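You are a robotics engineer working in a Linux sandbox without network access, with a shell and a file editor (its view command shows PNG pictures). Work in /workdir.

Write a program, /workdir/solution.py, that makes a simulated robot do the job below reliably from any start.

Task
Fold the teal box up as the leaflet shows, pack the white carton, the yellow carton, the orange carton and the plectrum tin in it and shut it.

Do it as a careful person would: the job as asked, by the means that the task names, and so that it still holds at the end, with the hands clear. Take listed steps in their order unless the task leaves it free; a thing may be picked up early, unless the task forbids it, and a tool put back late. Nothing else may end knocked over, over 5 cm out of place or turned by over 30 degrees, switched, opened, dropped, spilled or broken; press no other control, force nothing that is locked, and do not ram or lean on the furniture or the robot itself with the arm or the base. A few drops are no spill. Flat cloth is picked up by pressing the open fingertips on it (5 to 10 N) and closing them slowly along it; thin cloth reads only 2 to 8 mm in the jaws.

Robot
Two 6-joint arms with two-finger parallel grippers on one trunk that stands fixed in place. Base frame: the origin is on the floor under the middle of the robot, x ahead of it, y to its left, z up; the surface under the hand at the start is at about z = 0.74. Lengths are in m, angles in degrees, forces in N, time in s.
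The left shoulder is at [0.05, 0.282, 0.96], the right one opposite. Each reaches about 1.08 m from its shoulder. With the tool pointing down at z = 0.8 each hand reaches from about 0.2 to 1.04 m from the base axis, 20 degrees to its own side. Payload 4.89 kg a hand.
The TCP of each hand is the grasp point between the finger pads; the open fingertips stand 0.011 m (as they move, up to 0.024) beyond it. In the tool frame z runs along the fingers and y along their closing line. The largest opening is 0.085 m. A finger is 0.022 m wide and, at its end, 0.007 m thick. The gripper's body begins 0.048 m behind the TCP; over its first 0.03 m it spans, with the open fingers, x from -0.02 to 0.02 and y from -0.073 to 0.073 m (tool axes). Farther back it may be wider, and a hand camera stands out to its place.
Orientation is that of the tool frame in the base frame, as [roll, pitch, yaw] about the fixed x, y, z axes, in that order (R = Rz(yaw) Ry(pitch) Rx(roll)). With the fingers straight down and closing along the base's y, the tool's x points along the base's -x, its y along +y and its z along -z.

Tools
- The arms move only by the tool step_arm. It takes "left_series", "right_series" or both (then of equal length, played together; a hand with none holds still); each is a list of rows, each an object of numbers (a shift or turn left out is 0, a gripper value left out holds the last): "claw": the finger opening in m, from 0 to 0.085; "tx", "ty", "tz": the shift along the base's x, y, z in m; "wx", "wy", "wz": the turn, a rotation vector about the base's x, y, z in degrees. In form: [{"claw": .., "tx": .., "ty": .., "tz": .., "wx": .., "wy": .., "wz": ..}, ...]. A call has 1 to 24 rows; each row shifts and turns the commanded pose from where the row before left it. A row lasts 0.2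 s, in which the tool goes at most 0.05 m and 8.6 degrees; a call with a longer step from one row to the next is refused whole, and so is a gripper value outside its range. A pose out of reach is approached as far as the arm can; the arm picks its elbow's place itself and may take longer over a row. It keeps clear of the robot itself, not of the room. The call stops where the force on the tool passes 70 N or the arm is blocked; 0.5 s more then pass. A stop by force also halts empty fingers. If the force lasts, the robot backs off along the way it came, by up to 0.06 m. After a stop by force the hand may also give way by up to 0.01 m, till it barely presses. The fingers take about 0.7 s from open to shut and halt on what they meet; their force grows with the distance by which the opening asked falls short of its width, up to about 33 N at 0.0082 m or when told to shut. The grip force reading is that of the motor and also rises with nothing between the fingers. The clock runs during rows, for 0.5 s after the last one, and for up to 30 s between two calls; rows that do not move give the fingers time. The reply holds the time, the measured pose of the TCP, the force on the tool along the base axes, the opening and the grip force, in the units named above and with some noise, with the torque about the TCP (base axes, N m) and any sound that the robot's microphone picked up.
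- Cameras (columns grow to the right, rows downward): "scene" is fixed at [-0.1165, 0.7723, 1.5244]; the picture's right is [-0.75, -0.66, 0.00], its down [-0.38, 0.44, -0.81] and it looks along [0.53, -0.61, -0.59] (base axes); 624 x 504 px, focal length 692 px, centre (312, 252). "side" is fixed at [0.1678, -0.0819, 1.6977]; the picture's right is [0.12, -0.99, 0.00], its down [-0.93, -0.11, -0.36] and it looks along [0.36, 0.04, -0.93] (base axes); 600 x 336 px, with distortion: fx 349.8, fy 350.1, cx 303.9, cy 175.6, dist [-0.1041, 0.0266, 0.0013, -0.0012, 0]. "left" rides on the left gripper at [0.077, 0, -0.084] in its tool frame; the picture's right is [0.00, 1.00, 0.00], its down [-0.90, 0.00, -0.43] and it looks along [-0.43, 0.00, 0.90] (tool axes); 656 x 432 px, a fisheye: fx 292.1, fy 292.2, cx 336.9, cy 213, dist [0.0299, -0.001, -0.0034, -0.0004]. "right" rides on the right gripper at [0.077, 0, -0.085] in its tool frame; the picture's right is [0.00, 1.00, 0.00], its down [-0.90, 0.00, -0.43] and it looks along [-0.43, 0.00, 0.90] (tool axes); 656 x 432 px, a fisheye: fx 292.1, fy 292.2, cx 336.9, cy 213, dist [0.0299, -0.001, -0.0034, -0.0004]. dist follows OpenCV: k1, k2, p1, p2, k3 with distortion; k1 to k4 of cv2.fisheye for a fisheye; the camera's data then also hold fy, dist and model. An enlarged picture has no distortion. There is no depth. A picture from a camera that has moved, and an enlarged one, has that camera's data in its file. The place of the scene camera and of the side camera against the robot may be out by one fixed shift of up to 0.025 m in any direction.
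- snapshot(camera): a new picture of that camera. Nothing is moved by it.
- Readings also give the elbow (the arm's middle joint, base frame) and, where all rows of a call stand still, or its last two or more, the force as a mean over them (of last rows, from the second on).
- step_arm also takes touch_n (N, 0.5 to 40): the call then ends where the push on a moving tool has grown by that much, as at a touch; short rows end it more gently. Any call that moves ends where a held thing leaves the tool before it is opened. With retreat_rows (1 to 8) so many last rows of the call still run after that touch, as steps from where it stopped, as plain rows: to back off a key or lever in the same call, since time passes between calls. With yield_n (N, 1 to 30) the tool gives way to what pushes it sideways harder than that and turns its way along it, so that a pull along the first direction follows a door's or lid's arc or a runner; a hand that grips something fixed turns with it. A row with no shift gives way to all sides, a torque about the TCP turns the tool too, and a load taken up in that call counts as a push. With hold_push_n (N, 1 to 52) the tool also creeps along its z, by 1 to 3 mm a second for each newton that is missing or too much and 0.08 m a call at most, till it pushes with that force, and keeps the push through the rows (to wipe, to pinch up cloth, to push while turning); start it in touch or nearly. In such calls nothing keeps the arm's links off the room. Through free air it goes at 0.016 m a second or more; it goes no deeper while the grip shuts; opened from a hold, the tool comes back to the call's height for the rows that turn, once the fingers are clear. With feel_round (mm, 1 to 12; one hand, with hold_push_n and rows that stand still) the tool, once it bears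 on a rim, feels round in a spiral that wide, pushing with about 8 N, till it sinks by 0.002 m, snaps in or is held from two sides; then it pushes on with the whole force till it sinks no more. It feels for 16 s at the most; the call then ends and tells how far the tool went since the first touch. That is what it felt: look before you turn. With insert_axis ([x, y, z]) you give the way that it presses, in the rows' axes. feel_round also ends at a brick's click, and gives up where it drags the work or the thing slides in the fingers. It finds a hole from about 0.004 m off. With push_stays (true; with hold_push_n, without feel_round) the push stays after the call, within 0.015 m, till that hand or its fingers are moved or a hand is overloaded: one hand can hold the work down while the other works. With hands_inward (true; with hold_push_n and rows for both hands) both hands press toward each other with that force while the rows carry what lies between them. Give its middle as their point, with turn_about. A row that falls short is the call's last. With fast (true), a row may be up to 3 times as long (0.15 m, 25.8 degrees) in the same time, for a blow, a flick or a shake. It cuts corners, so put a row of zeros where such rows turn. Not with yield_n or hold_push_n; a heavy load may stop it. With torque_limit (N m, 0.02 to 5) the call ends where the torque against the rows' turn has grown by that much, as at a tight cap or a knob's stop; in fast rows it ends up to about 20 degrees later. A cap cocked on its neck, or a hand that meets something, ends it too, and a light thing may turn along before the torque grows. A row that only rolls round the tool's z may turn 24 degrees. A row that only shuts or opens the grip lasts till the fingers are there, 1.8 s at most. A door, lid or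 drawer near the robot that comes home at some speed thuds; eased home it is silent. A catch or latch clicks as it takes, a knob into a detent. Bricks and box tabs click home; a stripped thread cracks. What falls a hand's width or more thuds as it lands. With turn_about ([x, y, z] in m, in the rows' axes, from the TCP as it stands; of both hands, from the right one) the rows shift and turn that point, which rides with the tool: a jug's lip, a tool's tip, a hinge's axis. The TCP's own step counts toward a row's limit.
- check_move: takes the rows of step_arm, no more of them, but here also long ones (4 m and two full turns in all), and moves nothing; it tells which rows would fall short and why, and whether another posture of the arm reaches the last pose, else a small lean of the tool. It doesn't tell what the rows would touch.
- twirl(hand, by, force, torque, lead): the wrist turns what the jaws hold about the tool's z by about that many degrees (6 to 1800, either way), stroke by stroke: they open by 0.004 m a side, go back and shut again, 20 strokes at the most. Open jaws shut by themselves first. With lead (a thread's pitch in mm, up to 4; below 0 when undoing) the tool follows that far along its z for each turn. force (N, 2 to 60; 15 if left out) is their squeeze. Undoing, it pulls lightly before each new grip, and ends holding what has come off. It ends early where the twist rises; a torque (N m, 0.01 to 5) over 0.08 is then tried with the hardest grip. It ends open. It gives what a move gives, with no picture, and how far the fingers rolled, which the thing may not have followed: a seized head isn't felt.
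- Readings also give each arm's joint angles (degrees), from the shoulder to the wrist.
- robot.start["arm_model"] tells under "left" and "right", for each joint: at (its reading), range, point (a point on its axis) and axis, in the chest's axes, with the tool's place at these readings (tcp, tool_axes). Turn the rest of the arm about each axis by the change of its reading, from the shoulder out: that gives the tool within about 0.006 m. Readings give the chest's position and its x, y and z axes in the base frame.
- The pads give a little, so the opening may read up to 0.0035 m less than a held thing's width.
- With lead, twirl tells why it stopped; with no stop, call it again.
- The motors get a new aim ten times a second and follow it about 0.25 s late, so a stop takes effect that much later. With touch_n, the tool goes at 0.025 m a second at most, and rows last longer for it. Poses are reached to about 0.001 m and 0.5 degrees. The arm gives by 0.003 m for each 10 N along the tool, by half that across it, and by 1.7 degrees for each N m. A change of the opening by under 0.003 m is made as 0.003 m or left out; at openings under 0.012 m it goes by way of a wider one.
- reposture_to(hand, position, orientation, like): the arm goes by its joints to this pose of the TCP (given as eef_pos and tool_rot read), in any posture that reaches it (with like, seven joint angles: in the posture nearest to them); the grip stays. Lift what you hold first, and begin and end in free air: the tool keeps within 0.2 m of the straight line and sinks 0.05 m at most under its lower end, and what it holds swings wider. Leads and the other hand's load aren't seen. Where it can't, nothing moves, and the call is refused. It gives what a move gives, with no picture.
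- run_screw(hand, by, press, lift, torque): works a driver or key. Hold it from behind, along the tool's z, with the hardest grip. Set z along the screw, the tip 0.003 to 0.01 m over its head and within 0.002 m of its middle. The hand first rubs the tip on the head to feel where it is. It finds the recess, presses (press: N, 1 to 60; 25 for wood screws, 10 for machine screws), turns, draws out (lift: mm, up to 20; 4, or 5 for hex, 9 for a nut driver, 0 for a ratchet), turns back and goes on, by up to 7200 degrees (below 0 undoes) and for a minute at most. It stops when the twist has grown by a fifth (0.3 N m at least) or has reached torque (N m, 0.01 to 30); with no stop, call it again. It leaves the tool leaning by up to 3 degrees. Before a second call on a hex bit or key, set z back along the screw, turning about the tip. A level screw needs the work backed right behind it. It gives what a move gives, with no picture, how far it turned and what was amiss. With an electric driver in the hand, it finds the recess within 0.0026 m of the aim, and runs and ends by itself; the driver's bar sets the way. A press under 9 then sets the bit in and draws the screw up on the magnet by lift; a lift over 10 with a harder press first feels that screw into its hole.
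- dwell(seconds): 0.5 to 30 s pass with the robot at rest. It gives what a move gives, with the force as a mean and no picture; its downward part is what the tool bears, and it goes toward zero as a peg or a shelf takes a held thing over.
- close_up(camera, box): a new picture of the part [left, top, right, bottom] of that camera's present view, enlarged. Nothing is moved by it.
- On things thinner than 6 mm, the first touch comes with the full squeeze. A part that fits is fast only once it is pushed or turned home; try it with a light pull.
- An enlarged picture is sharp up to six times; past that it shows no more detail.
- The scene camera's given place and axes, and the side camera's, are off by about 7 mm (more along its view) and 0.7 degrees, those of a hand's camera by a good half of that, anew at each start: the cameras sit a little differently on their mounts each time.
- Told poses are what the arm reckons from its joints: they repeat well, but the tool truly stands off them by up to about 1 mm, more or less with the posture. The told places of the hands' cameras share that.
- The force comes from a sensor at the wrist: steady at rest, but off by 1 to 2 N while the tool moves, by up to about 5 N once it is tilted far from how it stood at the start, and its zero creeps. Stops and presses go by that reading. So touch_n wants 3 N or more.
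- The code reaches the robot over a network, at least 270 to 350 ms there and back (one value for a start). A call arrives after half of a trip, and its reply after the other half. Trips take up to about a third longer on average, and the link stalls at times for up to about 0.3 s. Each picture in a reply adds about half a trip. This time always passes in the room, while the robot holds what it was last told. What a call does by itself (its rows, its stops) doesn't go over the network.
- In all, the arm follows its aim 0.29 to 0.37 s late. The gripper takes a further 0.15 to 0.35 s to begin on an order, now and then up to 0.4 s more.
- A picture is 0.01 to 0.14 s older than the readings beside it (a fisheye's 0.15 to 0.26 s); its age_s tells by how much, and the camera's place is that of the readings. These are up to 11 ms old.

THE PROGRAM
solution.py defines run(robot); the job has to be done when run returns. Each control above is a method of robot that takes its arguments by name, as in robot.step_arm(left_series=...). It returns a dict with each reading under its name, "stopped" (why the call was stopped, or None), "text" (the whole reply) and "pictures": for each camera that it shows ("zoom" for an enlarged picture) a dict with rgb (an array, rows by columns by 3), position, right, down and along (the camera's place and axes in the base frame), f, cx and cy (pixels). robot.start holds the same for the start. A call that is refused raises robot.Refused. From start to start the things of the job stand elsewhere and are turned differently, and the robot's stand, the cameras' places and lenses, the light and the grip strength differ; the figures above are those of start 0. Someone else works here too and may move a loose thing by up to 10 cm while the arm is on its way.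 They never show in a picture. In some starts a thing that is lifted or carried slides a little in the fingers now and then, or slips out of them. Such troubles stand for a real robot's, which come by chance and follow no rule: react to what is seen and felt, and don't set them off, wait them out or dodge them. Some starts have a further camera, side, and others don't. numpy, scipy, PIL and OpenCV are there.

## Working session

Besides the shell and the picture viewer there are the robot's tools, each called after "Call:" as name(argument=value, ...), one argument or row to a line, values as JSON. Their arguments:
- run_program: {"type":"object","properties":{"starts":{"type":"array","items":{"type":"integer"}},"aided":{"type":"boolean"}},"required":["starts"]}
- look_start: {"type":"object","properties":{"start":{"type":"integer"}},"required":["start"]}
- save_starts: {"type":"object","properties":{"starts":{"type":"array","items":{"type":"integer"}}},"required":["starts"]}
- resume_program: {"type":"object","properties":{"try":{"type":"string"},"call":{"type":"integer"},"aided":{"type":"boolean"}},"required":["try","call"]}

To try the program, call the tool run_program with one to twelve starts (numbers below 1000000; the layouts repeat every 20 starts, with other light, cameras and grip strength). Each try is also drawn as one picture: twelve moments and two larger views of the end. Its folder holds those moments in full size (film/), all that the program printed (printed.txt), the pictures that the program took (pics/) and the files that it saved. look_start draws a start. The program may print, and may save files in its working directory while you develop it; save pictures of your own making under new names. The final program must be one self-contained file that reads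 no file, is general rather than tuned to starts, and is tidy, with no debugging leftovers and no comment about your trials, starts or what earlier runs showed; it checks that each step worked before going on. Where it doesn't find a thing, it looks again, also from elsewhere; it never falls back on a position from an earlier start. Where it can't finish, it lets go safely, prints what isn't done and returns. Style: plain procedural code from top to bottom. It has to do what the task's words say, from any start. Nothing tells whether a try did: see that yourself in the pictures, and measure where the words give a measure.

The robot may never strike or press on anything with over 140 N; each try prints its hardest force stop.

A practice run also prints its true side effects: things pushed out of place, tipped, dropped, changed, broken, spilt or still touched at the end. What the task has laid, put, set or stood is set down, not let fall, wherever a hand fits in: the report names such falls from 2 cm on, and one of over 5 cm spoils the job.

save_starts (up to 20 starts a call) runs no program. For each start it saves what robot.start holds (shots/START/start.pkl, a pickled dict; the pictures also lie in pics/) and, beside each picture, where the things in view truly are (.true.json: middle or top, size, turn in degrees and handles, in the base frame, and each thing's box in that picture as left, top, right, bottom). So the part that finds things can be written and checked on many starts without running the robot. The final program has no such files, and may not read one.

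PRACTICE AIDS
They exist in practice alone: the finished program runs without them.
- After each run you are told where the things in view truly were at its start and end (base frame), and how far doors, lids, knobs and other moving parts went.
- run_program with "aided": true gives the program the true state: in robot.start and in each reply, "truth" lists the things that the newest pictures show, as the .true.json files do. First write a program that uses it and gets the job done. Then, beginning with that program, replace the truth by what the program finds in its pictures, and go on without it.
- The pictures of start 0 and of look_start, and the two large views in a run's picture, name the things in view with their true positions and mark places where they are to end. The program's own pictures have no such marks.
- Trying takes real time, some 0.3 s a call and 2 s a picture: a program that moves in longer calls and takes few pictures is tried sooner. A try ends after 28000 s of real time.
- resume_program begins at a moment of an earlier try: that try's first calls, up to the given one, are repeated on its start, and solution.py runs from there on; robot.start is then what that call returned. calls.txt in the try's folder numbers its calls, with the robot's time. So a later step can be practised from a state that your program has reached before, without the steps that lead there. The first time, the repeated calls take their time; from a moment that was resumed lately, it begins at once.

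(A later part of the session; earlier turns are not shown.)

```bash
cd /workdir; cat dev/job.py
```

```text
# ---------------------------------------------------------------- handling the cartons and the tin

def width_of(name):
    return SIZES[S["things"][name]["lie"]][0]


def height_of(name):
    return SIZES[S["things"][name]["lie"]][1]


def core_of(name, at, yaw):
    """Points along a thing's middle; it reaches half its width beyond them."""
    return at[:2] + np.outer([0] if name == TIN else [-29, -15, 0, 15, 29], heading(yaw)[:2])


def room(points, name):
    """Distance from these points to the box's walls or the nearest thing other than that one."""
    walls = world(rim_of(both_sides([(91.5, -55), (91.5, 58)]))[0])[:, :2]
    cores = [(walls, 8)] + [(core_of(n, t["at"], t["yaw"]), width_of(n)) for n, t in S["things"].items() if n != name]
    return min(np.linalg.norm(points[:, None] - core, axis=2).min() - width / 2 for core, width in cores)


def grip_heading(name):
    """Where the camera points when the jaws stand across a thing."""
    thing = S["things"][name]
    if name != TIN:
        return 180 + wrapped(thing["yaw"], 180)
    return max((180, 210, 150, 240, 120, 270), key=lambda a: min(30, room(thing["at"][:2] + np.outer([-38, 38], heading(a + 90)[:2]), name)))


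def make_room(hand, name):
    """Where the jaws do not fit round a thing, draws it clear under two fingertips. A carton on its side may tip flat."""
    thing, camera = S["things"][name], grip_heading(name)
    jaws, across = grid(thing["at"], camera, (11, width_of(name) / 2 + 15), 1, 0).reshape(-1, 3), heading(camera + 90)
    if room(jaws[:, :2], name) > 0:
        return
    shift = max(range(-36, 37, 3), key=lambda k: min(6, room((jaws + k * across)[:, :2], name)) - 0.05 * abs(k))
    if thing["lie"] == "on its side":
        shift = 38 * np.sign(shift)
    if shift == 0:
        return
    top, R = thing["at"] + 3 * np.sign(shift) * across, attitude(camera + 90 * side_of(hand))
    go(hand, spot(top + 35 * UP, R, 20))
    if is_inside(top):
        hold_front_wall(other(hand))
    if go(hand, slowly(5, spot(top + 6 * UP, R, 20)), spot(top - 6 * UP, R, 20), step=2, touch_n=4):
        go(hand, shifted(hand, shift * across), step=2, hold_push_n=5)
        S["aim"][hand] = measured(hand) + (20,)
        thing["at"] = thing["at"] + shift * across
    raise Snag("there was no room for the fingers beside it")


def pick_up(hand, name):
    thing, wide, first = S["things"][name], width_of(name) + 16, grip_heading(name)

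    def at(height, opening=wide):
        return spot(thing["at"] + height * UP, attitude(first + wrapped(grip_heading(name) - first, 180)), opening)

    go(hand, risen(hand, 110), above(at(35), 110), at(35), still=1)
    for _ in range(4):
        moved = sight_thing(hand, name)
        go(hand, above(at(35), 75 if moved > 20 else 0), at(35), still=1)
        if moved < 3:
            break
    else:
        raise Snag("it does not lie still")
    make_room(hand, name)
    gently(hand, at(-12), step=5, limit=5)
    go(hand, at(-12, width_of(name) - 3), still=2)
    S["load"] = hand, name
    check_load()
    go(hand, at(42 if is_inside(thing["at"]) else 18, width_of(name) - 3), step=12)


def put_down(hand, name, at, camera, route):
    """Carries what a hand holds along a route of fingertip places and sets it down with its top at at."""
    R, opening = attitude(camera), S["aim"][hand][2]
    go(hand, *[spot(p, R, opening) for p in route], step=25, still=1)
    check_load()
    held = sight_held(hand, name) if S["things"][name]["lie"] == "face up" else {"at": fingertips(hand) + 12 * UP, "yaw": camera}
    twist = turned(wrapped(camera - held["yaw"], 180))
    p = at + twist.apply(fingertips(hand) - held["at"])
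    go(hand, spot([*p[:2], route[-1][2]], twist * R, opening))
    go(hand, slowly(5, spot(p + 8 * UP, twist * R, opening)), spot(p - 6 * UP, twist * R, opening), step=2, touch_n=4)
    if fingertips(hand)[2] > p[2] + 8:
        raise Snag("it met something on the way down")
    let_go()
    S["things"][name].update(at=at, yaw=camera)
    go(hand, spot(at + 55 * UP, R, width_of(name) + 8), step=15, still=1)
    if sight_thing(hand, name) > 10:
        raise Snag("it does not lie where it was put")


def let_go():
    hand, name = S["load"]
    S["load"] = None
    go(hand, S["aim"][hand][:2] + (width_of(name) + 8,), still=2)
    go(hand, shifted(hand, 25 * UP), step=12)


def hand_for(name):
    return "left" if S["things"][name]["at"][1] > S["box"]["y"] else "right"


def clearance(name, at, yaw, y):
    """How far a thing at that place is from the work: the strip round y, and all that the blank slides over."""
    core, outline = core_of(name, at, yaw), np.vstack([points[::2] for points, _ in RIMS.values()])
    swept = np.vstack([turned(a).apply(outline)[:, :2] + [u, v] for u, v, a in slide_path(S["box"], (S["station"][0], y, -90))[::2]])
    return min(abs(core[:, 1] - y).min() - 174, np.linalg.norm(core[:, None] - swept, axis=2).min() - 10) - width_of(name) / 2


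def in_the_way(y):
    return [name for name, thing in S["things"].items() if clearance(name, thing["at"], thing["yaw"], y) < 0]


def move_aside(name):
    if S["attempt"]:
        hunt(name)
    thing, table, hand = S["things"][name], S["table"], hand_for(name)
    stand_aside(other(hand))
    pick_up(hand, name)
    places = [np.array([x, y, S["box"]["z"] + height_of(name)]) for x in np.arange(max(table["edge"] + 80, 380), min(table["leaflet"] - 130, 680), 20)
              for y in np.arange(-440, 441, 20) if (y - S["box"]["y"]) * side_of(hand) < 0]
    for place in sorted(places, key=lambda p: np.linalg.norm(p - thing["at"])):
        if room(core_of(name, place, 0), name) > width_of(name) / 2 + 35 and clearance(name, place, 0, S["station"][1]) > 20:
            return put_down(hand, name, place, 180, [place + 18 * UP])
    raise GiveUp(f"there is no free place for the {name}")


def lies_at(name, x):
    thing = S["things"][name]
    askew = 0 if name == TIN else abs(wrapped(thing["yaw"] - S["box"]["yaw"] - 90, 180))
    return np.linalg.norm((local(thing["at"]) - [x, 3, 0])[:2]) < 8 and askew < 8


def pack(name, x):
    if S["attempt"]:
        hunt(name)
    hand = hand_for(name)
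    s = side_of(hand)
    stand_aside(other(hand))
    retire(hand)
    sight_box(hand)
    if not S["things"][name].pop("fell", False) and lies_at(name, x):
        return
    pick_up(hand, name)
    top = max(20, height_of(name))
    route = [world([165 * s, 3, top + 18]), world([135 * s, 3, top + 45]), world([x, 3, top + 45])]
    camera = S["box"]["yaw"] + (outward(hand) if name == TIN else -90)
    put_down(hand, name, world([x, 3, 3 + height_of(name)]), camera, route[2 * is_inside(fingertips(hand)):])


def close_ranks():
    """Pushes the cartons together to the left, which makes room for the tin."""
    R = attitude(0)
    stand_aside("left")
    retire("right")
    sight_box("right")
    go("right", tip([75, 3, 80], R, 30), tip([75, 3, 55], R, 30))
    gently("right", tip([75, 3, 13], R, 30), step=5, limit=5)
    go("right", tip([32, 3, 13], R, 30), step=5)
    go("right", tip([40, 3, 13], R, 30), tip([40, 3, 75], R, 30), tip([-30, 3, 130], R, 60), still=1)
    x = 21
    for name in ("orange carton", "white carton", "yellow carton"):
        S["things"][name]["at"] = world([x - width_of(name) / 2, 3, 3 + height_of(name)])
        x -= width_of(name)
    if sight_thing("right", "orange carton") > 10:
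        raise Snag("the cartons do not lie side by side")


# ---------------------------------------------------------------- the job

def look_round(places):
    """Both hands look from these fingertip places (x, y, distance to either side, height, camera, lean, toward)."""
    views = []
    for x, y, spread, height, camera, lean, toward in places:
        move({hand: [spot([x, y - spread * side_of(hand), S["box"]["z"] + height], attitude(180 + camera * side_of(hand), lean, -toward * side_of(hand)))]
              for hand in HANDS}, still=1)
        views += [look(hand) for hand in HANDS]
    return views


def survey():
    """Finds the blank, trues the hands' cameras on it, feels the table's height and finds the things to pack."""
    box = S["box"]
    move({hand: [risen(hand, 345)] for hand in HANDS})
    views = look_round([(470, 0, 190, 345, 0, 12, 0), (630, 0, 190, 345, 0, 8, 0)])
    box.update(search_box(views, {**box, "x": 550, "y": 0}, range(-180, 180, 4), (300, 350)))
    x, y, _ = world([0, 45, 0])
    views += look_round([(x - 20, y, 110, 215, 90, 0, 0), (x - 60, y, 150, 190, 0, 15, 90)])
    pose, agreement = fit_box(views, box, {"x": 30, "y": 30, "yaw": 10, "z": 5}, True, (14, 10, 6, 4, 3, 3))
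    if agreement < 0.8:
        raise Snag("the flat blank is not clearly seen")
    box.update(pose)
    upright = turned(-box["yaw"]) * attitude(180)
    go("right", tip([0, 0, 75], upright), tip([0, 0, 15], upright))
    if not go("right", tip([0, 0, -12], upright), step=1.5, touch_n=4):
        raise Snag("no table under the finger")
    box["z"] = fingertips("right")[2] - 3 + 0.3 * force("right")[2]
    go("right", risen("right"), spot([x - 60, y - 150, box["z"] + 190], attitude(180, 15, -90)), still=1)
    pose, agreement = fit_box(views + [look("right")], box, {"x": 30, "y": 30, "yaw": 10}, True, (10, 6, 4, 3, 3))
    box.update(pose)
    if fit_box([look("right")], box, {"x": 1, "y": 1}, spans=(3,))[1] < 0.8:
        raise Snag("the blank has been moved")
    S["table"] = measure_table(views[:4])
    find_things(views)


def station(near, far, wish):
    """A place for the box with that much room before and behind its middle, as near to wish as may be."""
    return max(S["table"]["edge"] + near, min(wish, S["table"]["leaflet"] - far)), S["station"][1], -90


def stand_back():
    if S["load"]:
        go(S["load"][0], shifted(S["load"][0], -70 * UP), step=3, touch_n=4)
        let_go()
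    for hand in sorted(HANDS, key=lambda h: h in S["holding"]):
        stand_aside(hand)


def insist(what, step, *arguments):
    """Runs a step till its own checks pass."""
    for attempt in range(8):
        S["attempt"] = attempt
        try:
            if attempt:
                stand_back()
            if attempt and S["things"]:
                hand = "left" if "left" in "".join(S["changed"]) else "right"
                retire(hand, 70)
                sight_box(hand)
            return step(*arguments)
        except Snag as snag:
            print(f"Trying again to {what}: {snag}")
    raise GiveUp(f"could not {what}")


def prepare():
    insist("find the blank and the things to pack", survey)
    S["station"] = 0, 0, -90
    S["station"] = station(183, 275, 520)
    y = min(range(-50, 51, 10), key=lambda y: (len(in_the_way(y)), abs(y)))
    S["station"] = S["station"][0], y, -90
    for name in in_the_way(y):
        insist(f"move the {name} aside", move_aside, name)


def fold_tray():
    for hand in ("right", "left"):
        insist(f"fold the {hand} side", fold_side, hand)
    for hand in ("left", "right"):
        insist(f"fold the {hand} front ear", fold_ear, hand, "front")
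    insist("crease the inner wall", start_roll)
    insist("raise the front wall", raise_front)
    insist("roll the front wall", roll_front)


def fold_lid():
    S["station"] = station(95, 305, 500)
    for hand in ("left", "right"):
        insist(f"fold the {hand} back ear", fold_ear, hand, "back")
    insist("fold the right wing", fold_wing, "right")
    insist("fold the flap", fold_flap)
    insist("fold the left wing", fold_wing, "left")
    S["station"] = station(95, 250, 500)
    insist("raise the back wall", raise_back)


def fill():
    S["station"] = None
    for name, x in zip(CARTONS, (-6, -55, 43)):
        insist(f"pack the {name}", pack, name, x)
    insist("push the cartons together", close_ranks)
    insist(f"pack the {TIN}", pack, TIN, 51)


def begin(robot):
    S.update(robot=robot, reply=robot.start, holding={}, load=None, station=None, attempt=0, clicks=0, changed=[], things={},
             gain={}, fix={hand: np.zeros(6) for hand in HANDS},
             box={"x": 500.0, "y": 0.0, "z": 740.0, "yaw": -90.0, **dict.fromkeys(list(PANELS)[1:], 0.0)})
    S["aim"] = {hand: measured(hand) + (round(gap(hand)),) for hand in HANDS}


def run(robot):
    begin(robot)
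    try:
        prepare()
        fold_tray()
        fold_lid()
        fill()
        insist("shut the lid", shut_lid)
        print("The box is folded, packed and shut.")
    except (GiveUp, robot.Refused) as reason:
        print(f"The job is not done: {reason}. That step and all after it are left.")
    for _ in range(3):
        try:
            return stand_back()
        except (Snag, robot.Refused) as reason:
            print(f"The hands are not clear yet: {reason}")
```

```bash
cd /workdir/dev; cat core.py things.py track.py
```

```text
"""Folds the teal box, packs the three cartons and the plectrum tin in it and shuts it.

Lengths are in mm and angles in degrees. The box frame has its origin on the table under the middle of the
box's floor, y toward the lid and x to the right. A waypoint is (place of the TCP, rotation, opening).
"""
import re

import cv2
import numpy as np
from scipy.spatial.transform import Rotation as Rot

HANDS = ("left", "right")
UP = np.array([0.0, 0.0, 1.0])
S = {}


class Snag(Exception):
    """A move or a look went wrong; the step can be tried again."""


class GiveUp(Exception):
    """A step keeps failing."""


# ---------------------------------------------------------------- frames and moves

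def cosd(a):
    return np.cos(np.radians(a))


def sind(a):
    return np.sin(np.radians(a))


def wrapped(a, period=360):
    return (a + period / 2) % period - period / 2


def heading(a):
    return np.array([cosd(a), sind(a), 0.0])


def turned(a):
    return Rot.from_euler("z", a, degrees=True)


def other(hand):
    return "left" if hand == "right" else "right"


def side_of(hand):
    return 1 if hand == "right" else -1


def outward(hand):
    return 0 if hand == "right" else 180


def world(p):
    box = S["box"]
    return turned(box["yaw"]).apply(p) + [box["x"], box["y"], box["z"]]


def local(p):
    return turned(-S["box"]["yaw"]).apply(p - world([0, 0, 0]))


def measured(hand):
    return 1000 * np.array(S["reply"][hand + "_eef_pos"]), Rot.from_euler("xyz", S["reply"][hand + "_tool_rot"], degrees=True)


def force(hand):
    return np.array(S["reply"].get(hand + "_mean force", S["reply"][hand + "_ft_force"]), float)


def gap(hand):
    return 1000 * S["reply"][hand + "_opening"]


def finger_length(opening):
    """How far the fingertips stand beyond the TCP."""
    return np.sqrt(57.15 ** 2 - (opening / 2 - 5.2) ** 2) - 32.9


def fingertips(hand):
    p, R = measured(hand)
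    return p + R.apply([0, 0, finger_length(gap(hand))])


def attitude(camera, lean=0.0, toward=0.0, sideways=0.0):
    """Fingers down with the camera at that heading; then the top of the hand is leant over."""
    x = heading(camera)
    upright = Rot.from_matrix(np.column_stack([x, np.cross(-UP, x), -UP]))
    return Rot.from_rotvec(lean * heading(toward + 90), degrees=True) * Rot.from_rotvec([0, sideways, 0], degrees=True) * upright


def spot(p, R, opening=0.0, finger=0):
    """Waypoint with the inner corner of one fingertip (finger = +-1), or the middle of both, at p."""
    return np.array(p, float) - R.apply([0, finger * opening / 2, finger_length(opening)]), R, opening


def tip(p, R, opening=0.0, finger=0):
    """The same, given in the box frame."""
    return spot(world(p), turned(S["box"]["yaw"]) * R, opening, finger)


def shifted(hand, shift):
    p, R, opening = S["aim"][hand]
    return p + np.array(shift, float), R, opening


def above(point, height):
    p, R, opening = point
    return p + UP * max(0.0, S["box"]["z"] + height - (p + R.apply([0, 0, finger_length(opening)]))[2]), R, opening


def risen(hand, height=75):
    return above(S["aim"][hand], height)


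def slowly(step, point):
    return point + (step,)


def wrist_angle(hand, R):
    """Heading of a hand's camera, counted within the range through which the wrist can turn."""
    x, middle = R.apply([1, 0, 0]), 180 + 30 * side_of(hand)
    return middle + wrapped(np.degrees(np.arctan2(x[1], x[0])) - middle)


def rows_of(paths, step, turn):
    """Cuts the hands' paths into equally many poses, no more than step and turn apart."""
    poses = {hand: [S["aim"][hand]] for hand in paths}
    for points in zip(*paths.values()):
        legs, n = [], 1
        for hand, point in zip(paths, points):
            p, R, _ = poses[hand][-1]
            swing = wrist_angle(hand, point[1]) - wrist_angle(hand, R)
            tilt = (turned(-swing) * point[1] * R.inv()).as_rotvec(degrees=True)
            legs.append((hand, p, R, point, swing, tilt))
            n = max(n, np.linalg.norm(point[0] - p) / (point[3:] or [step])[0], np.linalg.norm(tilt + swing * UP) / turn)
        for k in np.linspace(0, 1, 1 + int(np.ceil(n - 1e-6)))[1:]:
            for hand, p, R, point, swing, tilt in legs:
                poses[hand].append((p + k * (point[0] - p), turned(k * swing) * Rot.from_rotvec(k * tilt, degrees=True) * R, point[2]))
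    return poses


def check_load():
    """Raises a Snag if what a hand carried is gone from its fingers, and notes where that was."""
    if S["load"]:
        hand, name = S["load"]
        if "left the tool" in (S["reply"]["stopped"] or "") or gap(hand) < S["aim"][hand][2] + 0.8:
            S["load"] = None
            S["things"][name].update(at=fingertips(hand), fell=True)
            raise Snag("it slipped out of the fingers")


def move(paths, step=40.0, turn=8.0, still=0, **options):
    """Runs the hands along their waypoints. True if a touch ended the move."""
    poses = {hand: p[1:] + p[-1:] * still for hand, p in rows_of(paths, step, turn).items()}
    done, total = 0, len(poses[next(iter(paths))])
    while done < total:
        series = {hand + "_series": [] for hand in paths}
        for hand in paths:
            for p, R, opening in poses[hand][done:done + 24]:
                p0, R0, opening0 = S["aim"][hand]
                numbers = np.r_[(p - p0) / 1000, (R * R0.inv()).as_rotvec(degrees=True)].tolist()
                claw = {"claw": float(opening) / 1000} if opening != opening0 else {}
                series[hand + "_series"].append(dict(zip(("tx", "ty", "tz", "wx", "wy", "wz"), numbers), **claw))
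                S["aim"][hand] = p, R, opening
        S["reply"] = S["robot"].step_arm(**series, **options)
        S["clicks"] += sum(line.count("click") for line in re.findall(r"heard:.*", S["reply"]["text"]))
        stop = S["reply"]["stopped"] or ("out of reach" if "out of reach" in S["reply"]["text"] else None)
        if not stop:
            done += 24
            continue
        row = re.search(r"row (\d+)", stop)
        done = min(total, done + (int(row.group(1)) if row else 1)) - 1
        for hand in paths:
            S["aim"][hand] = measured(hand) + (poses[hand][done][2],)
            S["holding"].pop(hand, None)
        if "as much as was asked" in stop:
            return True
        if "left the tool" not in stop:
            raise Snag(stop)
        check_load()
        done = 1 + min(range(max(0, done - 6), done + 1), key=lambda i: sum(np.linalg.norm(poses[h][i][0] - S["aim"][h][0]) for h in paths))
    for hand in set(S["holding"]) & set(paths):
        del S["holding"][hand]
        S["aim"][hand] = (measured(hand)[0] + 0.4 * UP,) + S["aim"][hand][1:]
    return False


def go(hand, *points, **options):
    return move({hand: points}, **options)


def set_jaws(hand, opening):
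    go(hand, S["aim"][hand][:2] + (opening,), still=4)


def gently(hand, *points, limit=16, **options):
    if go(hand, *points, touch_n=limit, **options):
        raise Snag("the fingers met more resistance than they should")


# ---------------------------------------------------------------- seeing the cartons, the tin and the table

CARTONS = ("white carton", "yellow carton", "orange carton")
TIN = "plectrum tin"
# Width and height of the tin, and of a carton in each way that it can lie.
SIZES = {"round": (48, 16), "face up": (32, 20), "face down": (32, 20), "on its side": (20, 32)}


def peaks(score, least):
    return np.argwhere((score > least) & (score == cv2.dilate(score, np.ones((9, 9)))))


def apart(found):
    kept = []
    for one in sorted(found, key=lambda f: -f["score"]):
        if all(np.linalg.norm(one["at"] - k["at"]) > 27 for k in kept):
            kept.append(one)
    return kept


def carton_top(step):
    """Brightness of a carton's top: a dark bar with six dots, and a line of print beside it."""
    u, v, _ = grid([0, 0], 0, (38, 15), step, 0).transpose(2, 0, 1)
    bar = np.hypot(np.maximum(abs(u) - 25, 0), np.maximum(abs(v - 6) - 2, 0))
    dots = np.hypot((u % 8.9) - 4.45, v - 6) + 9 * (abs(u) > 27)
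    top = 1 - np.clip((5 - bar) / step + 0.5, 0, 1) + np.clip((2.5 - dots) / step + 0.5, 0, 1) - 0.3 * (abs(u) < 31) * (abs(v + 8.7) < 3.5)
    return cv2.GaussianBlur(np.float32(top), (0, 0), 1.2 / step)


def lettering(view, centre, yaw):
    """How much fine print there is on a line through centre."""
    red = colours(view, project(view, grid(centre, yaw, (26, 1), 0.5, centre[2])))[..., 0].mean(0)
    return np.mean(np.abs(2 * red[4:-4] - red[8:] - red[:-8])) / (red.mean() + 20)


def cartons_in(view, centre, half, step=2.0, yaws=range(0, 180, 6), least=0.76):
    """Cartons with their tops level with centre and within half of it, the best first."""
    found = []
    for yaw in yaws:
        points, across = grid(centre, yaw, (half + 40, half + 16), step, centre[2]), heading(yaw + 90)
        rgb = colours(view, project(view, points))
        red = cv2.GaussianBlur(rgb[..., 0], (0, 0), 0.7)
        flat = (red + 5) / (cv2.morphologyEx(red, cv2.MORPH_CLOSE, np.ones((int(18 / step) | 1, 1))) + 5)
        for way in (1, -1):
            top = carton_top(step)[::way].copy()
            score = cv2.matchTemplate(flat, top, cv2.TM_CCOEFF_NORMED)
            for row, column in peaks(score, least):
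                part = np.s_[row:row + top.shape[0], column:column + top.shape[1]]
                colour = np.median(rgb[part][top > 0.93], axis=0)
                if tealness(colour) < 0.25 * colour[0] and colour[0] > 60 and red[part].std() > 0.1 * colour[0]:
                    at = points[row + top.shape[0] // 2, column + top.shape[1] // 2]
                    found.append({"score": score[row, column] + lettering(view, at - 8.7 * way * across, yaw), "at": at, "yaw": yaw,
                                  "lie": "face up", "colour": colour})
    return apart(found)


def fallen_in(view, lie, centre, half):
    """The same for cartons that have fallen over and show a plain face: an evenly coloured oblong of the right size."""
    points = grid(centre, 0, (half + 45, half + 45), 1, centre[2])
    rgb = cv2.GaussianBlur(colours(view, project(view, points)), (0, 0), 0.8)
    slope, found = np.linalg.norm(np.gradient(rgb, axis=(0, 1)), axis=(0, 3)), []
    for limit in (4, 6, 9, 13, 19):
        for outline in cv2.findContours(np.uint8(slope < limit), cv2.RETR_LIST, cv2.CHAIN_APPROX_SIMPLE)[0]:
            (column, row), sides, angle = cv2.minAreaRect(outline)
            miss = abs(max(sides) + 4 - 82) / 2 + abs(min(sides) + 4 - SIZES[lie][0])
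            if miss < 6 and cv2.contourArea(outline) > 0.8 * np.prod(sides):
                at, colour = points[0, 0] + [column, row, 0], rgb[round(row), round(column)]
                if abs(at - centre).max() < half and colour[0] > 90 and tealness(colour) < 0.1 * colour[0]:
                    found.append({"score": 0.7 - miss / 20, "at": at, "yaw": angle + 90 * (sides[0] < sides[1]), "lie": lie})
    return apart(found)


def tins_in(view, centre, half, step=2.0, least=0.75):
    """The same for the tin, which is red, or white where it glares, but never yellowish like the table."""
    points = grid(centre, 0, (half + 36, half + 36), step, centre[2])
    rgb = colours(view, project(view, points))
    yellow = (rgb[..., 1] - rgb[..., 2]) / (rgb[..., 0] + 1)
    metal = np.clip(1.6 - 9 * yellow, 0, 1) * (rgb[..., 0] > rgb[..., 1] - 8) * (rgb[..., 0] > 45)
    around, place = grid([0, 0], 0, (36, 36), step, 0)[..., :2], eye(view)[0]
    wall = 16 / (place[2] - centre[2] + 16) * (half < 30)
    discs = [24 * (1 - k * wall) - np.linalg.norm(around - k * wall * (place - centre)[:2], axis=2) for k in (0, 0.5, 1)]
    shape = np.float32(np.clip(np.max(discs, axis=0) / step + 0.5, 0, 1))
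    score = cv2.matchTemplate(np.float32(metal), shape, cv2.TM_CCOEFF) / (shape.var() * shape.size)
    n = len(shape) // 2
    return apart([{"score": score[r, c], "at": points[r + n, c + n], "yaw": 0, "lie": "round"} for r, c in peaks(score, least)])


def steepest_rise(profile, places, allowed):
    rise = profile[6:] - profile[:-6]
    return places[3:-3][np.argmax(np.convolve(rise, [1, 2, 3, 2, 1], "same") * allowed[3:-3])]


def measure_table(views):
    """Finds the table's near edge and the foot of the leaflet, from how warm the colours are."""
    points = grid([600, 0], 0, (450, 700), 4, S["box"]["z"])
    x, y, near = points[0, :, 0], points[:, 0, 1], abs(local(points.reshape(-1, 3)).reshape(points.shape) - [0, 46, 0])
    rgb = np.stack([colours(view, project(view, points)) for view in views])
    usable = is_lit(rgb) & ~is_teal(rgb)
    warm = ((rgb[..., 0] - rgb[..., 2]) / (rgb.max(-1) + 1) * usable).sum(0) / np.maximum(usable.sum(0), 1)
    blank = (near[..., 0] < 143) & (near[..., 1] < 210)
    wood = np.median(warm[~blank & (near[..., 0] < 220) & (near[..., 1] < 150)])
    warm = np.where(blank, 1, np.minimum(warm / wood, 1))
    edge = steepest_rise(np.median(warm[abs(y) < 400], 0), x, (x > 190) & (x < S["box"]["x"]))
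    paper = cv2.morphologyEx(np.uint8(warm < 0.45), cv2.MORPH_OPEN, np.ones((15, 15)))[abs(y) < 300].any(0) & (x > edge + 300)
    return {"edge": edge, "leaflet": x[paper].min() if paper.any() else x[-1]}


def on_table(at):
    return S["table"]["edge"] + 15 < at[0] < S["table"]["leaflet"] - 20 and abs(at[1]) < 500


def find_things(views):
    """Finds the three cartons and the tin. The palest carton is the white one, the reddest the orange one."""
    table = S["table"]
    for more in ([], [(table["edge"] + 170, 0, 320, 220, 0, 10, 0), (table["edge"] + 320, 0, 320, 220, 0, 10, 0)]):
        views = views + look_round(more)
        cartons, tins = [[f for view in views for f in finder(view, np.array([520, -220 * side_of(view["hand"]), S["box"]["z"] + height]), 300)
                          if on_table(f["at"])]
                         for finder, height in ((cartons_in, 20), (tins_in, 16))]
        if len(apart(cartons)) >= 3 and tins:
            break
    else:
        raise Snag("not all four things are in sight")
    best = apart(cartons)[:3]
    for one in best:
        r, g, b = np.mean([f["colour"] for f in cartons if np.linalg.norm(f["at"] - one["at"]) < 20], axis=0)
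        one["pallor"], one["hue"] = b / r, (g - b) / (r - b + 1)
    white, *coloured = sorted(best, key=lambda f: -f["pallor"])
    S["things"] = dict(zip(CARTONS + (TIN,), [white, *sorted(coloured, key=lambda f: -f["hue"]), apart(tins)[0]]))


def roughly(view, lie, at, half):
    if lie == "round":
        return tins_in(view, at, half)
    return cartons_in(view, at, half) if lie == "face up" else fallen_in(view, lie, at, half)


def closely(view, lie, at, yaw):
    if lie == "round":
        return tins_in(view, at, 8, 0.5, 0.6)
    return cartons_in(view, at, 16, 0.5, yaw + np.arange(-6, 6.1, 1.5), 0.7) if lie == "face up" else fallen_in(view, lie, at, 16)


def is_inside(at):
    return (abs(local(at)[:2]) < [90, 58]).all()


def resting(at, lie):
    """The middle of the top of a thing that lies there, on the table or on the box's floor."""
    return np.array([*at[:2], S["box"]["z"] + 3 * is_inside(at) + SIZES[lie][1]])


def is_unclaimed(at, name):
    return all(np.linalg.norm(core_of(n, t["at"], t["yaw"]) - at[:2], axis=1).min() > 20 for n, t in S["things"].items() if n != name)


def sight_thing(hand, name):
    """Finds a thing again under a hand's camera, and tells how far it is from where it was thought to be."""
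    view, thing = look(hand), S["things"][name]
    for rough in sorted(roughly(view, thing["lie"], thing["at"], 140), key=lambda f: np.linalg.norm(f["at"] - thing["at"])):
        for fine in closely(view, thing["lie"], rough["at"], rough["yaw"])[:1]:
            if is_unclaimed(fine["at"], name):
                moved = np.linalg.norm(fine["at"] - thing["at"]) + 0.5 * abs(wrapped(fine["yaw"] - thing["yaw"], 180)) * (name != TIN)
                thing.update(at=fine["at"], yaw=fine["yaw"])
                return moved
    raise Snag(f"the {name} is not in sight")


def hunt(name):
    """Looks for a thing anew, however it lies: from high above its last known place, then from all over the table."""
    thing, hand, edge = S["things"][name], hand_for(name), S["table"]["edge"]
    lies = [lie for lie in SIZES if (lie == "round") == (name == TIN)]
    stand_aside(other(hand))
    go(hand, risen(hand, 170), spot([thing["at"][0] + 30, thing["at"][1], S["box"]["z"] + 170], attitude(180), 60), still=1)
    for places in (None, [(470, 0, 190, 345, 0, 12, 0)], [(630, 0, 190, 345, 0, 8, 0)], [(edge + 170, 0, 320, 220, 0, 10, 0), (edge + 320, 0, 320, 220, 0, 10, 0)]):
        found = [f for view in (look_round(places) if places else [look(hand)]) for lie in lies
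                 for f in roughly(view, lie, resting(thing["at"], lie), 220)
                 if on_table(f["at"]) and is_unclaimed(f["at"], name)]
        if found:
            best = min(apart(found), key=lambda f: np.linalg.norm(f["at"] - thing["at"]))
            return thing.update(at=resting(best["at"], best["lie"]), yaw=best["yaw"], lie=best["lie"])
    raise Snag(f"the {name} is nowhere to be seen")


def sight_held(hand, name):
    across = S["aim"][hand][1].apply([1, 0, 0])
    found = closely(look(hand), "face up", fingertips(hand) + 12 * UP, np.degrees(np.arctan2(across[1], across[0])))
    if not found:
        raise Snag(f"the {name} is not between the fingers")
    return found[0]


def sight_box(hand):
    """Measures where the box stands and how far its panels are bent; those just worked on may be at any angle."""
    views, box, changed = [look(hand)], S["box"], S["changed"]
    place = {"x": 20, "y": 20, "yaw": 8}
    bent = {name: 8 if name in changed else 2.5 for name in PANELS if name in changed or box.get(name)}
    results = []
    for searching in (False, True):
        pose = search_box(views, box, box["yaw"] + np.arange(-60, 61, 3), (180, 180)) if searching else box
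        pose = fit_box(views, pose, place)[0]
        for name in changed + changed[:-1]:
            pose[name] = best_angle(views[0], pose, name)
        results.append(fit_box(views, pose, {**place, **bent}, spans=(6, 4, 3, 3)))
        if results[-1][1] > 0.8:
            break
    pose, agreement = max(results, key=lambda r: r[1])
    if agreement < 0.6:
        raise Snag("the box does not look as it should")
    box.update({key: pose[key] for key in [*place, *changed]})
    S["changed"] = []
```

```bash
cd /workdir/dev; cat fold.py; cat e5.py mk.py
```

```text
# ---------------------------------------------------------------- holding and shifting the box

def retire(hand, ahead=30):
    """Lifts a hand to its place beside the box, from where its camera overlooks it."""
    s = side_of(hand)
    go(hand, risen(hand), spot(world([0, 0, 0]) + [ahead, -150 * s, 160], attitude(-90 * s, 20, -90 * s), 60), still=1)
    S["aim"][hand] = measured(hand) + (60,)


def stand_aside(hand):
    go(hand, risen(hand), spot(world([0, 0, 0]) + [-20, -270 * side_of(hand), 190], attitude(180), 36), still=1)
    S["aim"][hand] = measured(hand) + (36,)


def press_on(hand, point, against=None, push=30):
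    """Sets the fingertips on the box and leaves them pressing. The push leans a little against the coming pull."""
    axis = -UP - [0.15, 0, 0] + (0 if against is None else 0.15 * heading(against + S["box"]["yaw"]))
    near = (point[0] + 12 * UP,) + point[1:]
    go(hand, risen(hand), above(near, 80), near, slowly(5, (point[0] + UP,) + point[1:]))
    go(hand, S["aim"][hand], still=4, hold_push_n=push, push_stays=True, insert_axis=axis.tolist())
    S["aim"][hand] = shifted(hand, 0.45 * push * axis)


def hold(hand, x, y, against=None, opening=60, camera=None, lean=20, watch=30):
    """Holds the card down with one hand, and sights the box afresh with the other."""
    settle()
    retire(other(hand), watch)
    if S["holding"].get(hand) != (x, y):
        R = attitude(outward(hand) if camera is None else camera, lean, outward(hand))
        press_on(hand, tip([x, y, 3 + 9 * sind(lean)], R, opening), against)
        S["holding"][hand] = x, y
    sight_box(other(hand))
    if np.linalg.norm(local(fingertips(hand)) - [x, y, 5]) > 10:
        raise Snag("the holding fingers are not where they belong")


def hold_front_wall(hand):
    s = side_of(hand)
    press_on(hand, tip([58 * s, -59, 51], attitude(-90, 20, -90, 24 * s)), push=25)
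    S["holding"][hand] = 58 * s, -59


def slide_path(box, station):
    """Poses (x, y, yaw) that take the box to a station; it turns where it stays clear of the leaflet."""
    turn = wrapped(station[2] - box["yaw"])
    keys = [(box["x"], box["y"], box["yaw"], 0), (*station[:2], box["yaw"] + turn, 0)]
    keys = np.array([(x - 45 * sind(yaw), y + 45 * cosd(yaw), yaw) for x, y, yaw, _ in keys])
    if abs(turn) > 40:
        x = min(keys[1, 0], S["table"]["leaflet"] - 245)
        keys = np.array([keys[0], (x, keys[1, 1], keys[0, 2]), (x, *keys[1, 1:]), keys[1]])
    middles = np.vstack([np.linspace(a, b, 2 + int(np.abs((b - a) / [10, 10, 3]).max())) for a, b in zip(keys, keys[1:])])
    return [(x + 45 * sind(yaw), y - 45 * cosd(yaw), yaw) for x, y, yaw in middles]


def settle():
    """Takes the box to its station: by its right side once that stands, under two spread fingertips till then."""
    for _ in range(6):
        box, station = S["box"], S["station"]
        if station is None or 10 < box["right side"] < 60:
            return
        turn = wrapped(station[2] - box["yaw"])
        if np.hypot(box["x"] - station[0], box["y"] - station[1]) < 10 and abs(turn) < 4:
            return
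        if box["right side"] < 60:
            R, grip, wide, shut, creep = attitude(0 if turn > -60 else 180), np.array([108, 120, -3]), 80, 80, 0.2
        else:
            R, grip, wide, shut, creep = attitude(-90), np.array([91.5 + 35 * cosd(box["right side"]), 0, 28]), 36, 0, 0
        stand_aside("left")
        go("right", risen("right"), above(tip(grip, R, wide), 80), tip(grip + 20 * UP, R, wide), slowly(4, tip(grip, R, wide)))
        go("right", tip(grip, R, shut), still=1)
        path, first = [], box["yaw"]
        for pose in slide_path(box, station):
            box.update(zip(("x", "y", "yaw"), pose))
            path.append(tip(grip, turned(creep * (box["yaw"] - first)) * R, shut))
        go("right", *path)
        go("right", above(path[-1][:2] + (wide,), 5), step=2, still=2)
        retire("right")
        sight_box("right")
    raise Snag("the box does not slide to its place")


# ---------------------------------------------------------------- folding

def confirm(hand, name, least, watch=30):
    retire(hand, watch)
    sight_box(hand)
    if S["box"][name] < least:
        raise Snag(f"the {name} stands at {S['box'][name]:.0f} degrees only")


def pushed_back(hand, out):
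    return force(hand) @ heading(out + S["box"]["yaw"])


def edge_finger(hinge, out, camera):
    """Gives waypoints for the outer finger of half-open jaws: so far out from a hinge, so high."""
    R = attitude(camera, 10, out)
    finger = np.sign(R.apply([0, 1, 0]) @ heading(out))
    return lambda u, z: tip(np.array([*hinge, 0.0]) + u * heading(out) + z * UP, R, 36, finger)


def prise(hand, at, out, length, angle):
    """Catches the free edge of a flat panel with one pad and swings it up; it then stays ajar."""
    go(hand, above(at(length + 7, 0), 75), at(length + 7, 5))
    if not go(hand, at(length + 7, -4), step=2, touch_n=4):
        raise Snag("no table under the finger")
    z = S["aim"][hand][0][2] - at(length + 7, 0)[0][2] - 0.7
    r = length - 7
    go(hand, at(length + 2, z), at(r, z), step=4)
    for _ in range(3):
        missing = 14 + S["attempt"] - pushed_back(hand, out)
        if missing < 2:
            break
        r -= missing / 2.5
        go(hand, at(r, z))
    go(hand, *[at(r * cosd(a), z + (r + 1.5) * sind(a)) for a in np.linspace(0, angle, 10)[1:]], step=8)
    if pushed_back(hand, out) < 2.5:
        raise Snag("the edge of the card got away")
    go(hand, at(length + 7, (r + 1.5) * sind(angle)), step=10)


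def bend(hand, at, length, angle, seconds):
    """Gets under a panel that stands ajar and bends it over; card springs back by about two fifths."""
    r = 0.72 * length
    under = [at(length + 7, 50), at(length + 7, 4), at(length - 1, 4), at(0.82 * length, 0.3 * length), at(0.6 * length, 0.5 * length), at(0.3 * length, 0.58 * length)]
    over = [at(r * cosd(a) + 1.5 * sind(a), 1.5 + r * sind(a) - 1.5 * cosd(a)) for a in np.linspace(90, angle, 5)]
    go(hand, *under[int(local(fingertips(hand))[2] < 50):], *over, step=10, still=5 * seconds)
    go(hand, at(-0.3 * length, 0.8 * length), at(0.3 * length, 0.9 * length), at(0.8 * length, length + 10), at(0.8 * length, 75), step=20)


def crease(hand, name, hinge, camera, length, angle, seconds=0, ajar=45):
    out = PANELS[name][2]
    at = edge_finger(hinge, out, camera)
    S["changed"] = [name]
    if S["box"][name] * (2 if name == "inner" else 1) < 15:
        prise(hand, at, out, length, ajar)
    bend(hand, at, length, angle, seconds)


def fold_side(hand):
    s, name = side_of(hand), hand + " side"
    hold(other(hand), -40 * s, 0, outward(hand))
    crease(hand, name, (91.5 * s, 0), -90, 45, 176, 3)
    S["box"].update({name: 91, f"{hand} front ear": -41, f"{hand} back ear": -41})
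    confirm(hand, name, 80)


def fold_ear(hand, end):
    """Pinches an ear and turns it round into the box. The side is kept leaning out, so the ear clears the creases."""
    s, name, e = side_of(hand), f"{hand} {end} ear", -1 if end == "front" else 1

    def pinch(side, angle, opening, height=22):
        up = np.array([s * cosd(side), 0, sind(side)])
        along = cosd(angle) * np.array([0, e, 0]) + sind(angle) * np.cross(up, [0, s, 0])
        R = Rot.from_matrix(np.column_stack([-along, np.cross(up, along), -up]))
        return tip([91.5 * s, 56 * e, 1.5] + height * up + 38 * along, R, opening)

    hold(other(hand), -38 * s, 0, opening=0)
    first = max(0, S["box"][name])
    wide = 30 if first > 10 else 76
    S["changed"] = [name]
    go(hand, pinch(84, first, wide, 90), pinch(84, first, wide, 55), slowly(12, pinch(84, first, wide)))
    go(hand, pinch(84, first, 0), still=1)
    if gap(hand) < 1:
        raise Snag("the ear is not between the fingers")
    go(hand, *[pinch(80, a, 0) for a in np.linspace(first, 153, 21)], still=10)
    go(hand, *[pinch(80, a, 0) for a in np.linspace(153, 90, 9)[1:]], pinch(88, 90, 0), pinch(88, 90, 24), still=2)
    go(hand, pinch(88, 90, 24, 90), step=20)
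    S["box"][name] = 85
    confirm(hand, name, 65)


def start_roll():
    """Creases the inner wall, which then stands up as a handle for the front wall."""
    hold("left", -42, -88, -90, opening=0, camera=-90, lean=22)
    crease("right", "inner", (15, -107.5), 0, 47.5, 100, ajar=55)
    S["box"]["inner"] = 24
    confirm("right", "inner", 15)


def ray(a):
    """The way a panel points that lay toward the front and has been swung up by a."""
    return np.array([0, -cosd(a), sind(a)])


def raise_front():
    def pinch(wall, slope, opening, r=22):
        return tip(np.array([15, -59, 1.5]) + 45.2 * ray(wall) + r * ray(slope), attitude(0, 90 - slope, -90), opening)

    hold("left", -48, 55, -90)
    S["changed"] = ["front"]
    go("right", above(pinch(0, 70, 70, 75), 110), pinch(0, 70, 70, 75), pinch(0, 70, 70))
    go("right", pinch(0, 70, 0), still=2)
    if gap("right") < 1:
        raise Snag("the inner wall is not between the fingers")
    go("right", *[pinch(a, 70 + 0.42 * a, 0) for a in np.linspace(0, 78, 7)[1:]], step=6)
    go("right", pinch(62, 96, 0), pinch(45, 85, 0), pinch(45, 85, 70), pinch(45, 85, 70, 70), step=15)
    S["box"].update(front=37, inner=24)
    confirm("right", "front", 26)


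def on_inner_wall(x, wall, roll, r, off=0):
    """A point on the back of the inner wall and its normal, with the front wall at wall and rolled in by roll."""
    normal = ray(wall + roll - 90)
    return np.array([x, -59, 1.5]) + 45.2 * ray(wall) + 6.7 * ray(wall + roll / 2) + r * ray(wall + roll) + (1.5 + off) * normal, normal


def straddle(hand, y, z, lean=0, slack=1):
    """Waypoint with one finger outside the upright front wall and the other inside the box, at y and z."""
    R = attitude(outward(hand), lean, -90, 15 * side_of(hand))
    return tip([48 if hand == "right" else -32, y, z], R, (y + 60.5 + slack) / cosd(lean), np.sign(R.apply([0, 1, 0])[1]))


def squeeze(hand):
    for y in (-41, -45, -49, -52):
        go(hand, straddle(hand, y, 12 - (y + 41) / 6), still=2)
    set_jaws(hand, 0)


def roll_front():
    """One hand stands the front wall up and tips the inner wall over; the other squeezes the two together."""
    def push(wall, roll, lean, r, off=0):
        (p, normal), R = on_inner_wall(32, wall, roll, r, off), attitude(-90, lean, -90, 12)
        return tip(p + 5 * normal + R.apply([6, 0, 5]), R)

    hold("left", -48, 55, -90)
    S["changed"] = ["front", "inner"]
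    first = push(40, 40, 12, 22, off=12)
    go("right", above(first, 125), above(first, 90), first)
    go("right", push(45, 48, 12, 22), push(60, 52, 4, 22), push(70, 60, -8, 20), push(75, 72, -16, 19), push(78, 84, -20, 18),
       push(80, 96, -22, 18), push(83, 106, -24, 19), push(88, 118, -26, 21), step=4)
    if np.linalg.norm(force("right")) > 25:
        raise Snag("the inner wall is caught on the ears")
    go("left", risen("left"), straddle("left", -21, 88, 18, 12), straddle("left", -21, 44, 18, 12))
    go("left", straddle("left", -20, 36, 18, 3), straddle("left", -21, 28, 14), step=4, still=2)
    go("right", shifted("right", [5, -5, 30]), over_ledge(70), step=20)
    go("left", straddle("left", -26, 20, 8), straddle("left", -32, 14.5, 3), straddle("left", -37, 12), step=3, still=1)
    squeeze("left")
    if gap("left") > 13:
        go("right", straddle("right", -24, 70, slack=5), slowly(8, straddle("right", -24, 12, slack=5)), straddle("right", -33, 12), still=2)
        squeeze("right")
        set_jaws("right", 40)
        go("right", risen("right", 70), over_ledge(70), step=20)
    locked = 6 < gap("left") < 13 and lock_front()
    set_jaws("left", 85)
    go("left", risen("left"), step=10)
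    if not locked:
        raise Snag("the tabs have not clicked into the floor")
    S["box"].update({name: 90 for name in PANELS if "side" in name or "front" in name}, inner=90)
    S["changed"] = []
    stand_aside("right")
    retire("left")
    sight_box("left")


def over_ledge(z):
    return tip([55, -55, z], attitude(-90, 0, 0, 14))


def lock_front():
    """Presses on top of the squeezed wall, harder and harder. True once its tabs have clicked."""
    move({"left": [shifted("left", -3 * UP)], "right": [over_ledge(52)]})
    for z in (37, 33, 29, 26, 23, 20):
        go("right", over_ledge(z), step=2.5, still=2)
        if S["clicks"] >= 2:
            break
    go("right", over_ledge(70))
    return S["clicks"] >= 2


def fold_wing(hand):
    s, name = side_of(hand), hand + " wing"
    hold(other(hand), -45 * s, 160, outward(hand), watch=110)
    crease(hand, name, (87 * s, 173), -90, 38, 168, 2)
    S["box"][name] = 92
    confirm(hand, name, 82, 110)


def fold_flap():
    """The flap is bent less than square: its spring against the front wall is what keeps the lid shut."""
    hold("left", -45, 160, 90, lean=24, watch=110)
    crease("right", "flap", (42, 212), 0, 36.5, 126, 1)
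    S["box"]["flap"] = 55
    confirm("right", "flap", 40, 110)


def raise_back():
    """Lifts lid and back wall by a wing; they then stay half up."""
    def pinch(wall, opening, depth=14):
        return tip(np.array([86, 59, 1.5]) + 103 * ray(180 - wall) + depth * ray(90 - wall), attitude(-90, wall - 30, -90), opening)

    hold("left", -35, -22, opening=0, camera=-90, lean=15, watch=110)
    S["changed"] = ["back"]
    go("right", pinch(0, 36, 75), pinch(0, 36))
    go("right", pinch(0, 0), still=1)
    if gap("right") < 1:
        raise Snag("the wing is not between the fingers")
    go("right", *[pinch(a, 0) for a in np.linspace(0, 88, 12)[1:]], step=12, still=10)
    go("right", *[pinch(a, 0) for a in np.linspace(88, 52, 6)[1:]], step=12)
    go("right", pinch(52, 36), still=1)
    go("right", pinch(52, 36, 75))
    S["box"]["back"] = 41
    confirm("right", "back", 30)


def shut_lid():
    """The rear finger swings the lid over while the front finger tucks the flap in behind the front wall."""
    def rear(p, lean, opening):
        R = attitude(0, lean, -90)
        return tip(p, R, opening, np.sign(R.apply([0, 1, 0])[1]))

    def behind(wall, off=0):
        return rear([30, 60.5 + 153 * cosd(wall) + off, 153 * sind(wall) - 14], 0, 80)

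    def on_lid(angle, r):
        return np.array([30, 60, 46.5]) + r * ray(90 - angle) + 1.5 * ray(180 - angle)

    def tuck(angle, flap, opening=None):
        p = on_lid(angle, 72)
        d = p - (on_lid(angle, 108) - 1.5 * ray(180 - angle) + 23 * ray(90 - angle - flap) + 1.5 * ray(180 - angle - flap))
        return rear(p, np.degrees(np.arctan2(d[2], d[1])), opening or np.linalg.norm(d))

    retire("right")
    sight_box("right")
    hold_front_wall("left")
    sight_box("right")
    S["box"].update(back=45, lid=45, flap=50)
    S["changed"] = ["back", "lid", "flap"]
    first = behind(36, 12)
    go("right", risen("right", 160), above(first, 160), first)
    go("right", *[behind(a) for a in (40, 50, 60, 70, 80)], step=12)
    gently("right", *[rear(on_lid(a, r), lean, 80) for a, r, lean in ((10, 88, 0), (25, 82, -4), (40, 76, -12))], tuck(55, 35, 80), step=5)
    gently("right", *[tuck(55, 35, opening) for opening in (74, 68, 62)], tuck(56, 35), tuck(56, 60), step=2, still=2)
    gently("right", tuck(57, 78), tuck(59, 95), tuck(62, 112), step=2, still=2)
    gently("right", tuck(68, 110), tuck(74, 106), step=3)
    gently("right", rear(on_lid(75, 72), 10, 50), rear(on_lid(76, 72), 3, 62), rear(on_lid(77, 72), 0, 75), step=2, still=1)
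    gently("right", rear(on_lid(85, 74), 0, 75), rear(on_lid(91, 76), 0, 75), step=4, still=5)
    stand_aside("left")
    go("right", risen("right", 110), step=10, still=5)
    retire("right")
    pose, agreement = fit_box([look("right")], {**S["box"], "back": 88, "lid": 93, "flap": 86}, {"x": 20, "y": 20, "yaw": 8, "back": 3, "lid": 8})
    if agreement < 0.7 or pose["back"] + pose["lid"] < 172:
        raise Snag("the lid has not stayed down")


DROP = dict(zip(CARTONS + (TIN,), (100, 84, 84, 100)))
_put_down = put_down
def put_down(hand, name, at, yaw, route):
    if name not in DROP or S["station"]:
        return _put_down(hand, name, at, yaw, route)
    x, s, opening = DROP[name], side_of(hand), S["aim"][hand][2]
    R = attitude(yaw)
    go(hand, *[spot(p, R, opening) for p in route[:2] + [world([x * s, 3, 65])]], step=25, still=1)
    S["load"] = None; del DROP[name]
    go(hand, S["aim"][hand][:2] + (opening + 30,), still=3)
    S["things"][name].update(at=fingertips(hand), fell=True)
    raise Snag("TEST DROP")
"""mk.py [final] [aided] [stop=words] [from=RUN:STEP] [exp=file]"""
import sys, glob, pickle, base64, os, ast
os.chdir('/workdir')
a = dict((x.split('=') + [True])[:2] for x in sys.argv[1:])
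s = ''.join(open(f'dev/{n}.py').read() for n in ('core', 'see', 'things', 'track', 'fold', 'job'))
if 'final' not in a:
    if 'exp' in a: s += open(f"dev/{a['exp']}.py").read()
    s += open('dev/dbg.py').read() + f"AIDED = {'aided' in a}\nSTOP = {a.get('stop')!r}\n"
    if 'from' in a:
        r, k = a['from'].split(':'); d = glob.glob(f'runs/{r}*')[0]
        def states(d):
            f = open(d + '/states.pkl', 'rb'); out = []
            while True:
                try: out.append(pickle.load(f))
                except EOFError: return out
        st = states(d); x = [x for x in st if x['steps'] == int(k)][0]
        import re
        m = re.search(r'b64decode\("(.*)"\)', open(d + '/solution.py').read())
        x['first'] = st[0]['S'] if st[0]['steps'] == 1 else pickle.loads(base64.b64decode(m.group(1)))['first']
        s += f'RESUME = pickle.loads(base64.b64decode("{base64.b64encode(pickle.dumps(x)).decode()}"))\n'
        print(os.path.basename(d), 'call', x['n'], 't', x['t'], [l.strip() for l in open(d + '/calls.txt') if l.split()[0] == str(x['n'])])
    else: s += 'RESUME = None\n'
ast.parse(s); open('solution.py', 'w').write(s)
os.system('python3 -m pyflakes solution.py 2>/dev/null | head')
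```

```bash
cd /workdir; ls pics | head -30; ls pics | wc -l; ls runs | tail -30; ls start0/pics; ls dev/*.png 2>/dev/null | head -40; ls /tmp/*.png 2>/dev/null | head -50
```

```text
0
058_start49
058_start50
058_start51
058_start52
059_start53
059_start54
059_start55
059_start56
059_start57
059_start58
059_start59
060_start54
061_start54
062_start54
063_start60
063_start61
063_start62
063_start63
063_start64
063_start65
063_start66
063_start67
063_start68
063_start69
064_start57
065_start57
066_start57
067_start57
068_start57
069_start57
000_left.json
000_left.png
000_right.json
000_right.png
000_scene.json
000_scene.png
000_side.json
000_side.png
/tmp/m.png
```

View /workdir/start0/pics/000_scene.png

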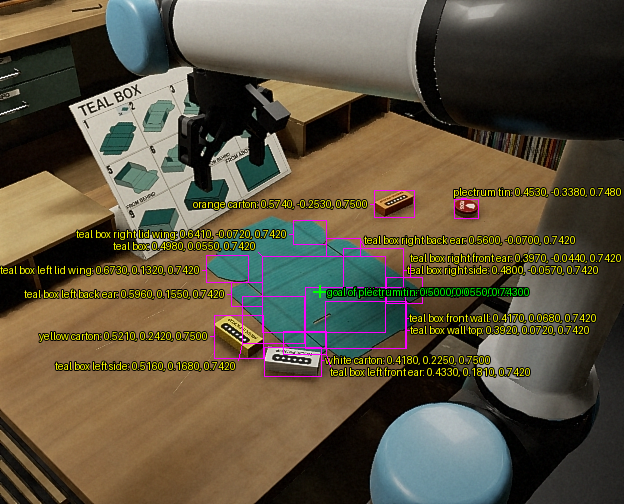

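```bash
cd /workdir; find runs -name "*zoom*.png" | head -20; ls runs | head -12; ls runs/063_start60; cat runs/063_start60/printed.txt
```

```text
runs/023_start14/pics/103_zoom.png
runs/023_start14/pics/097_zoom.png
runs/023_start14/pics/092_zoom.png
runs/023_start14/pics/107_zoom.png
runs/023_start14/pics/110_zoom.png
runs/023_start14/pics/094_zoom.png
runs/023_start14/pics/115_zoom.png
runs/023_start14/pics/105_zoom.png
runs/023_start14/pics/100_zoom.png
runs/023_start14/pics/112_zoom.png
runs/023_start14/pics/088_zoom.png
runs/004_start14/pics/012_zoom.png
runs/004_start14/pics/013_zoom.png
runs/028_start14/pics/104_zoom.png
runs/028_start14/pics/109_zoom.png
runs/028_start14/pics/097_zoom.png
runs/028_start14/pics/116_zoom.png
runs/028_start14/pics/107_zoom.png
runs/028_start14/pics/118_zoom.png
runs/028_start14/pics/099_zoom.png
002_start0
003_start0
004_start14
005_start14
006_start14
007_start14
008_start14
009_start14
010_start14
011_start14
012_start14
013_start14
calls.txt
film
film.png
pics
printed.txt
solution.py
The box is folded, packed and shut.
```

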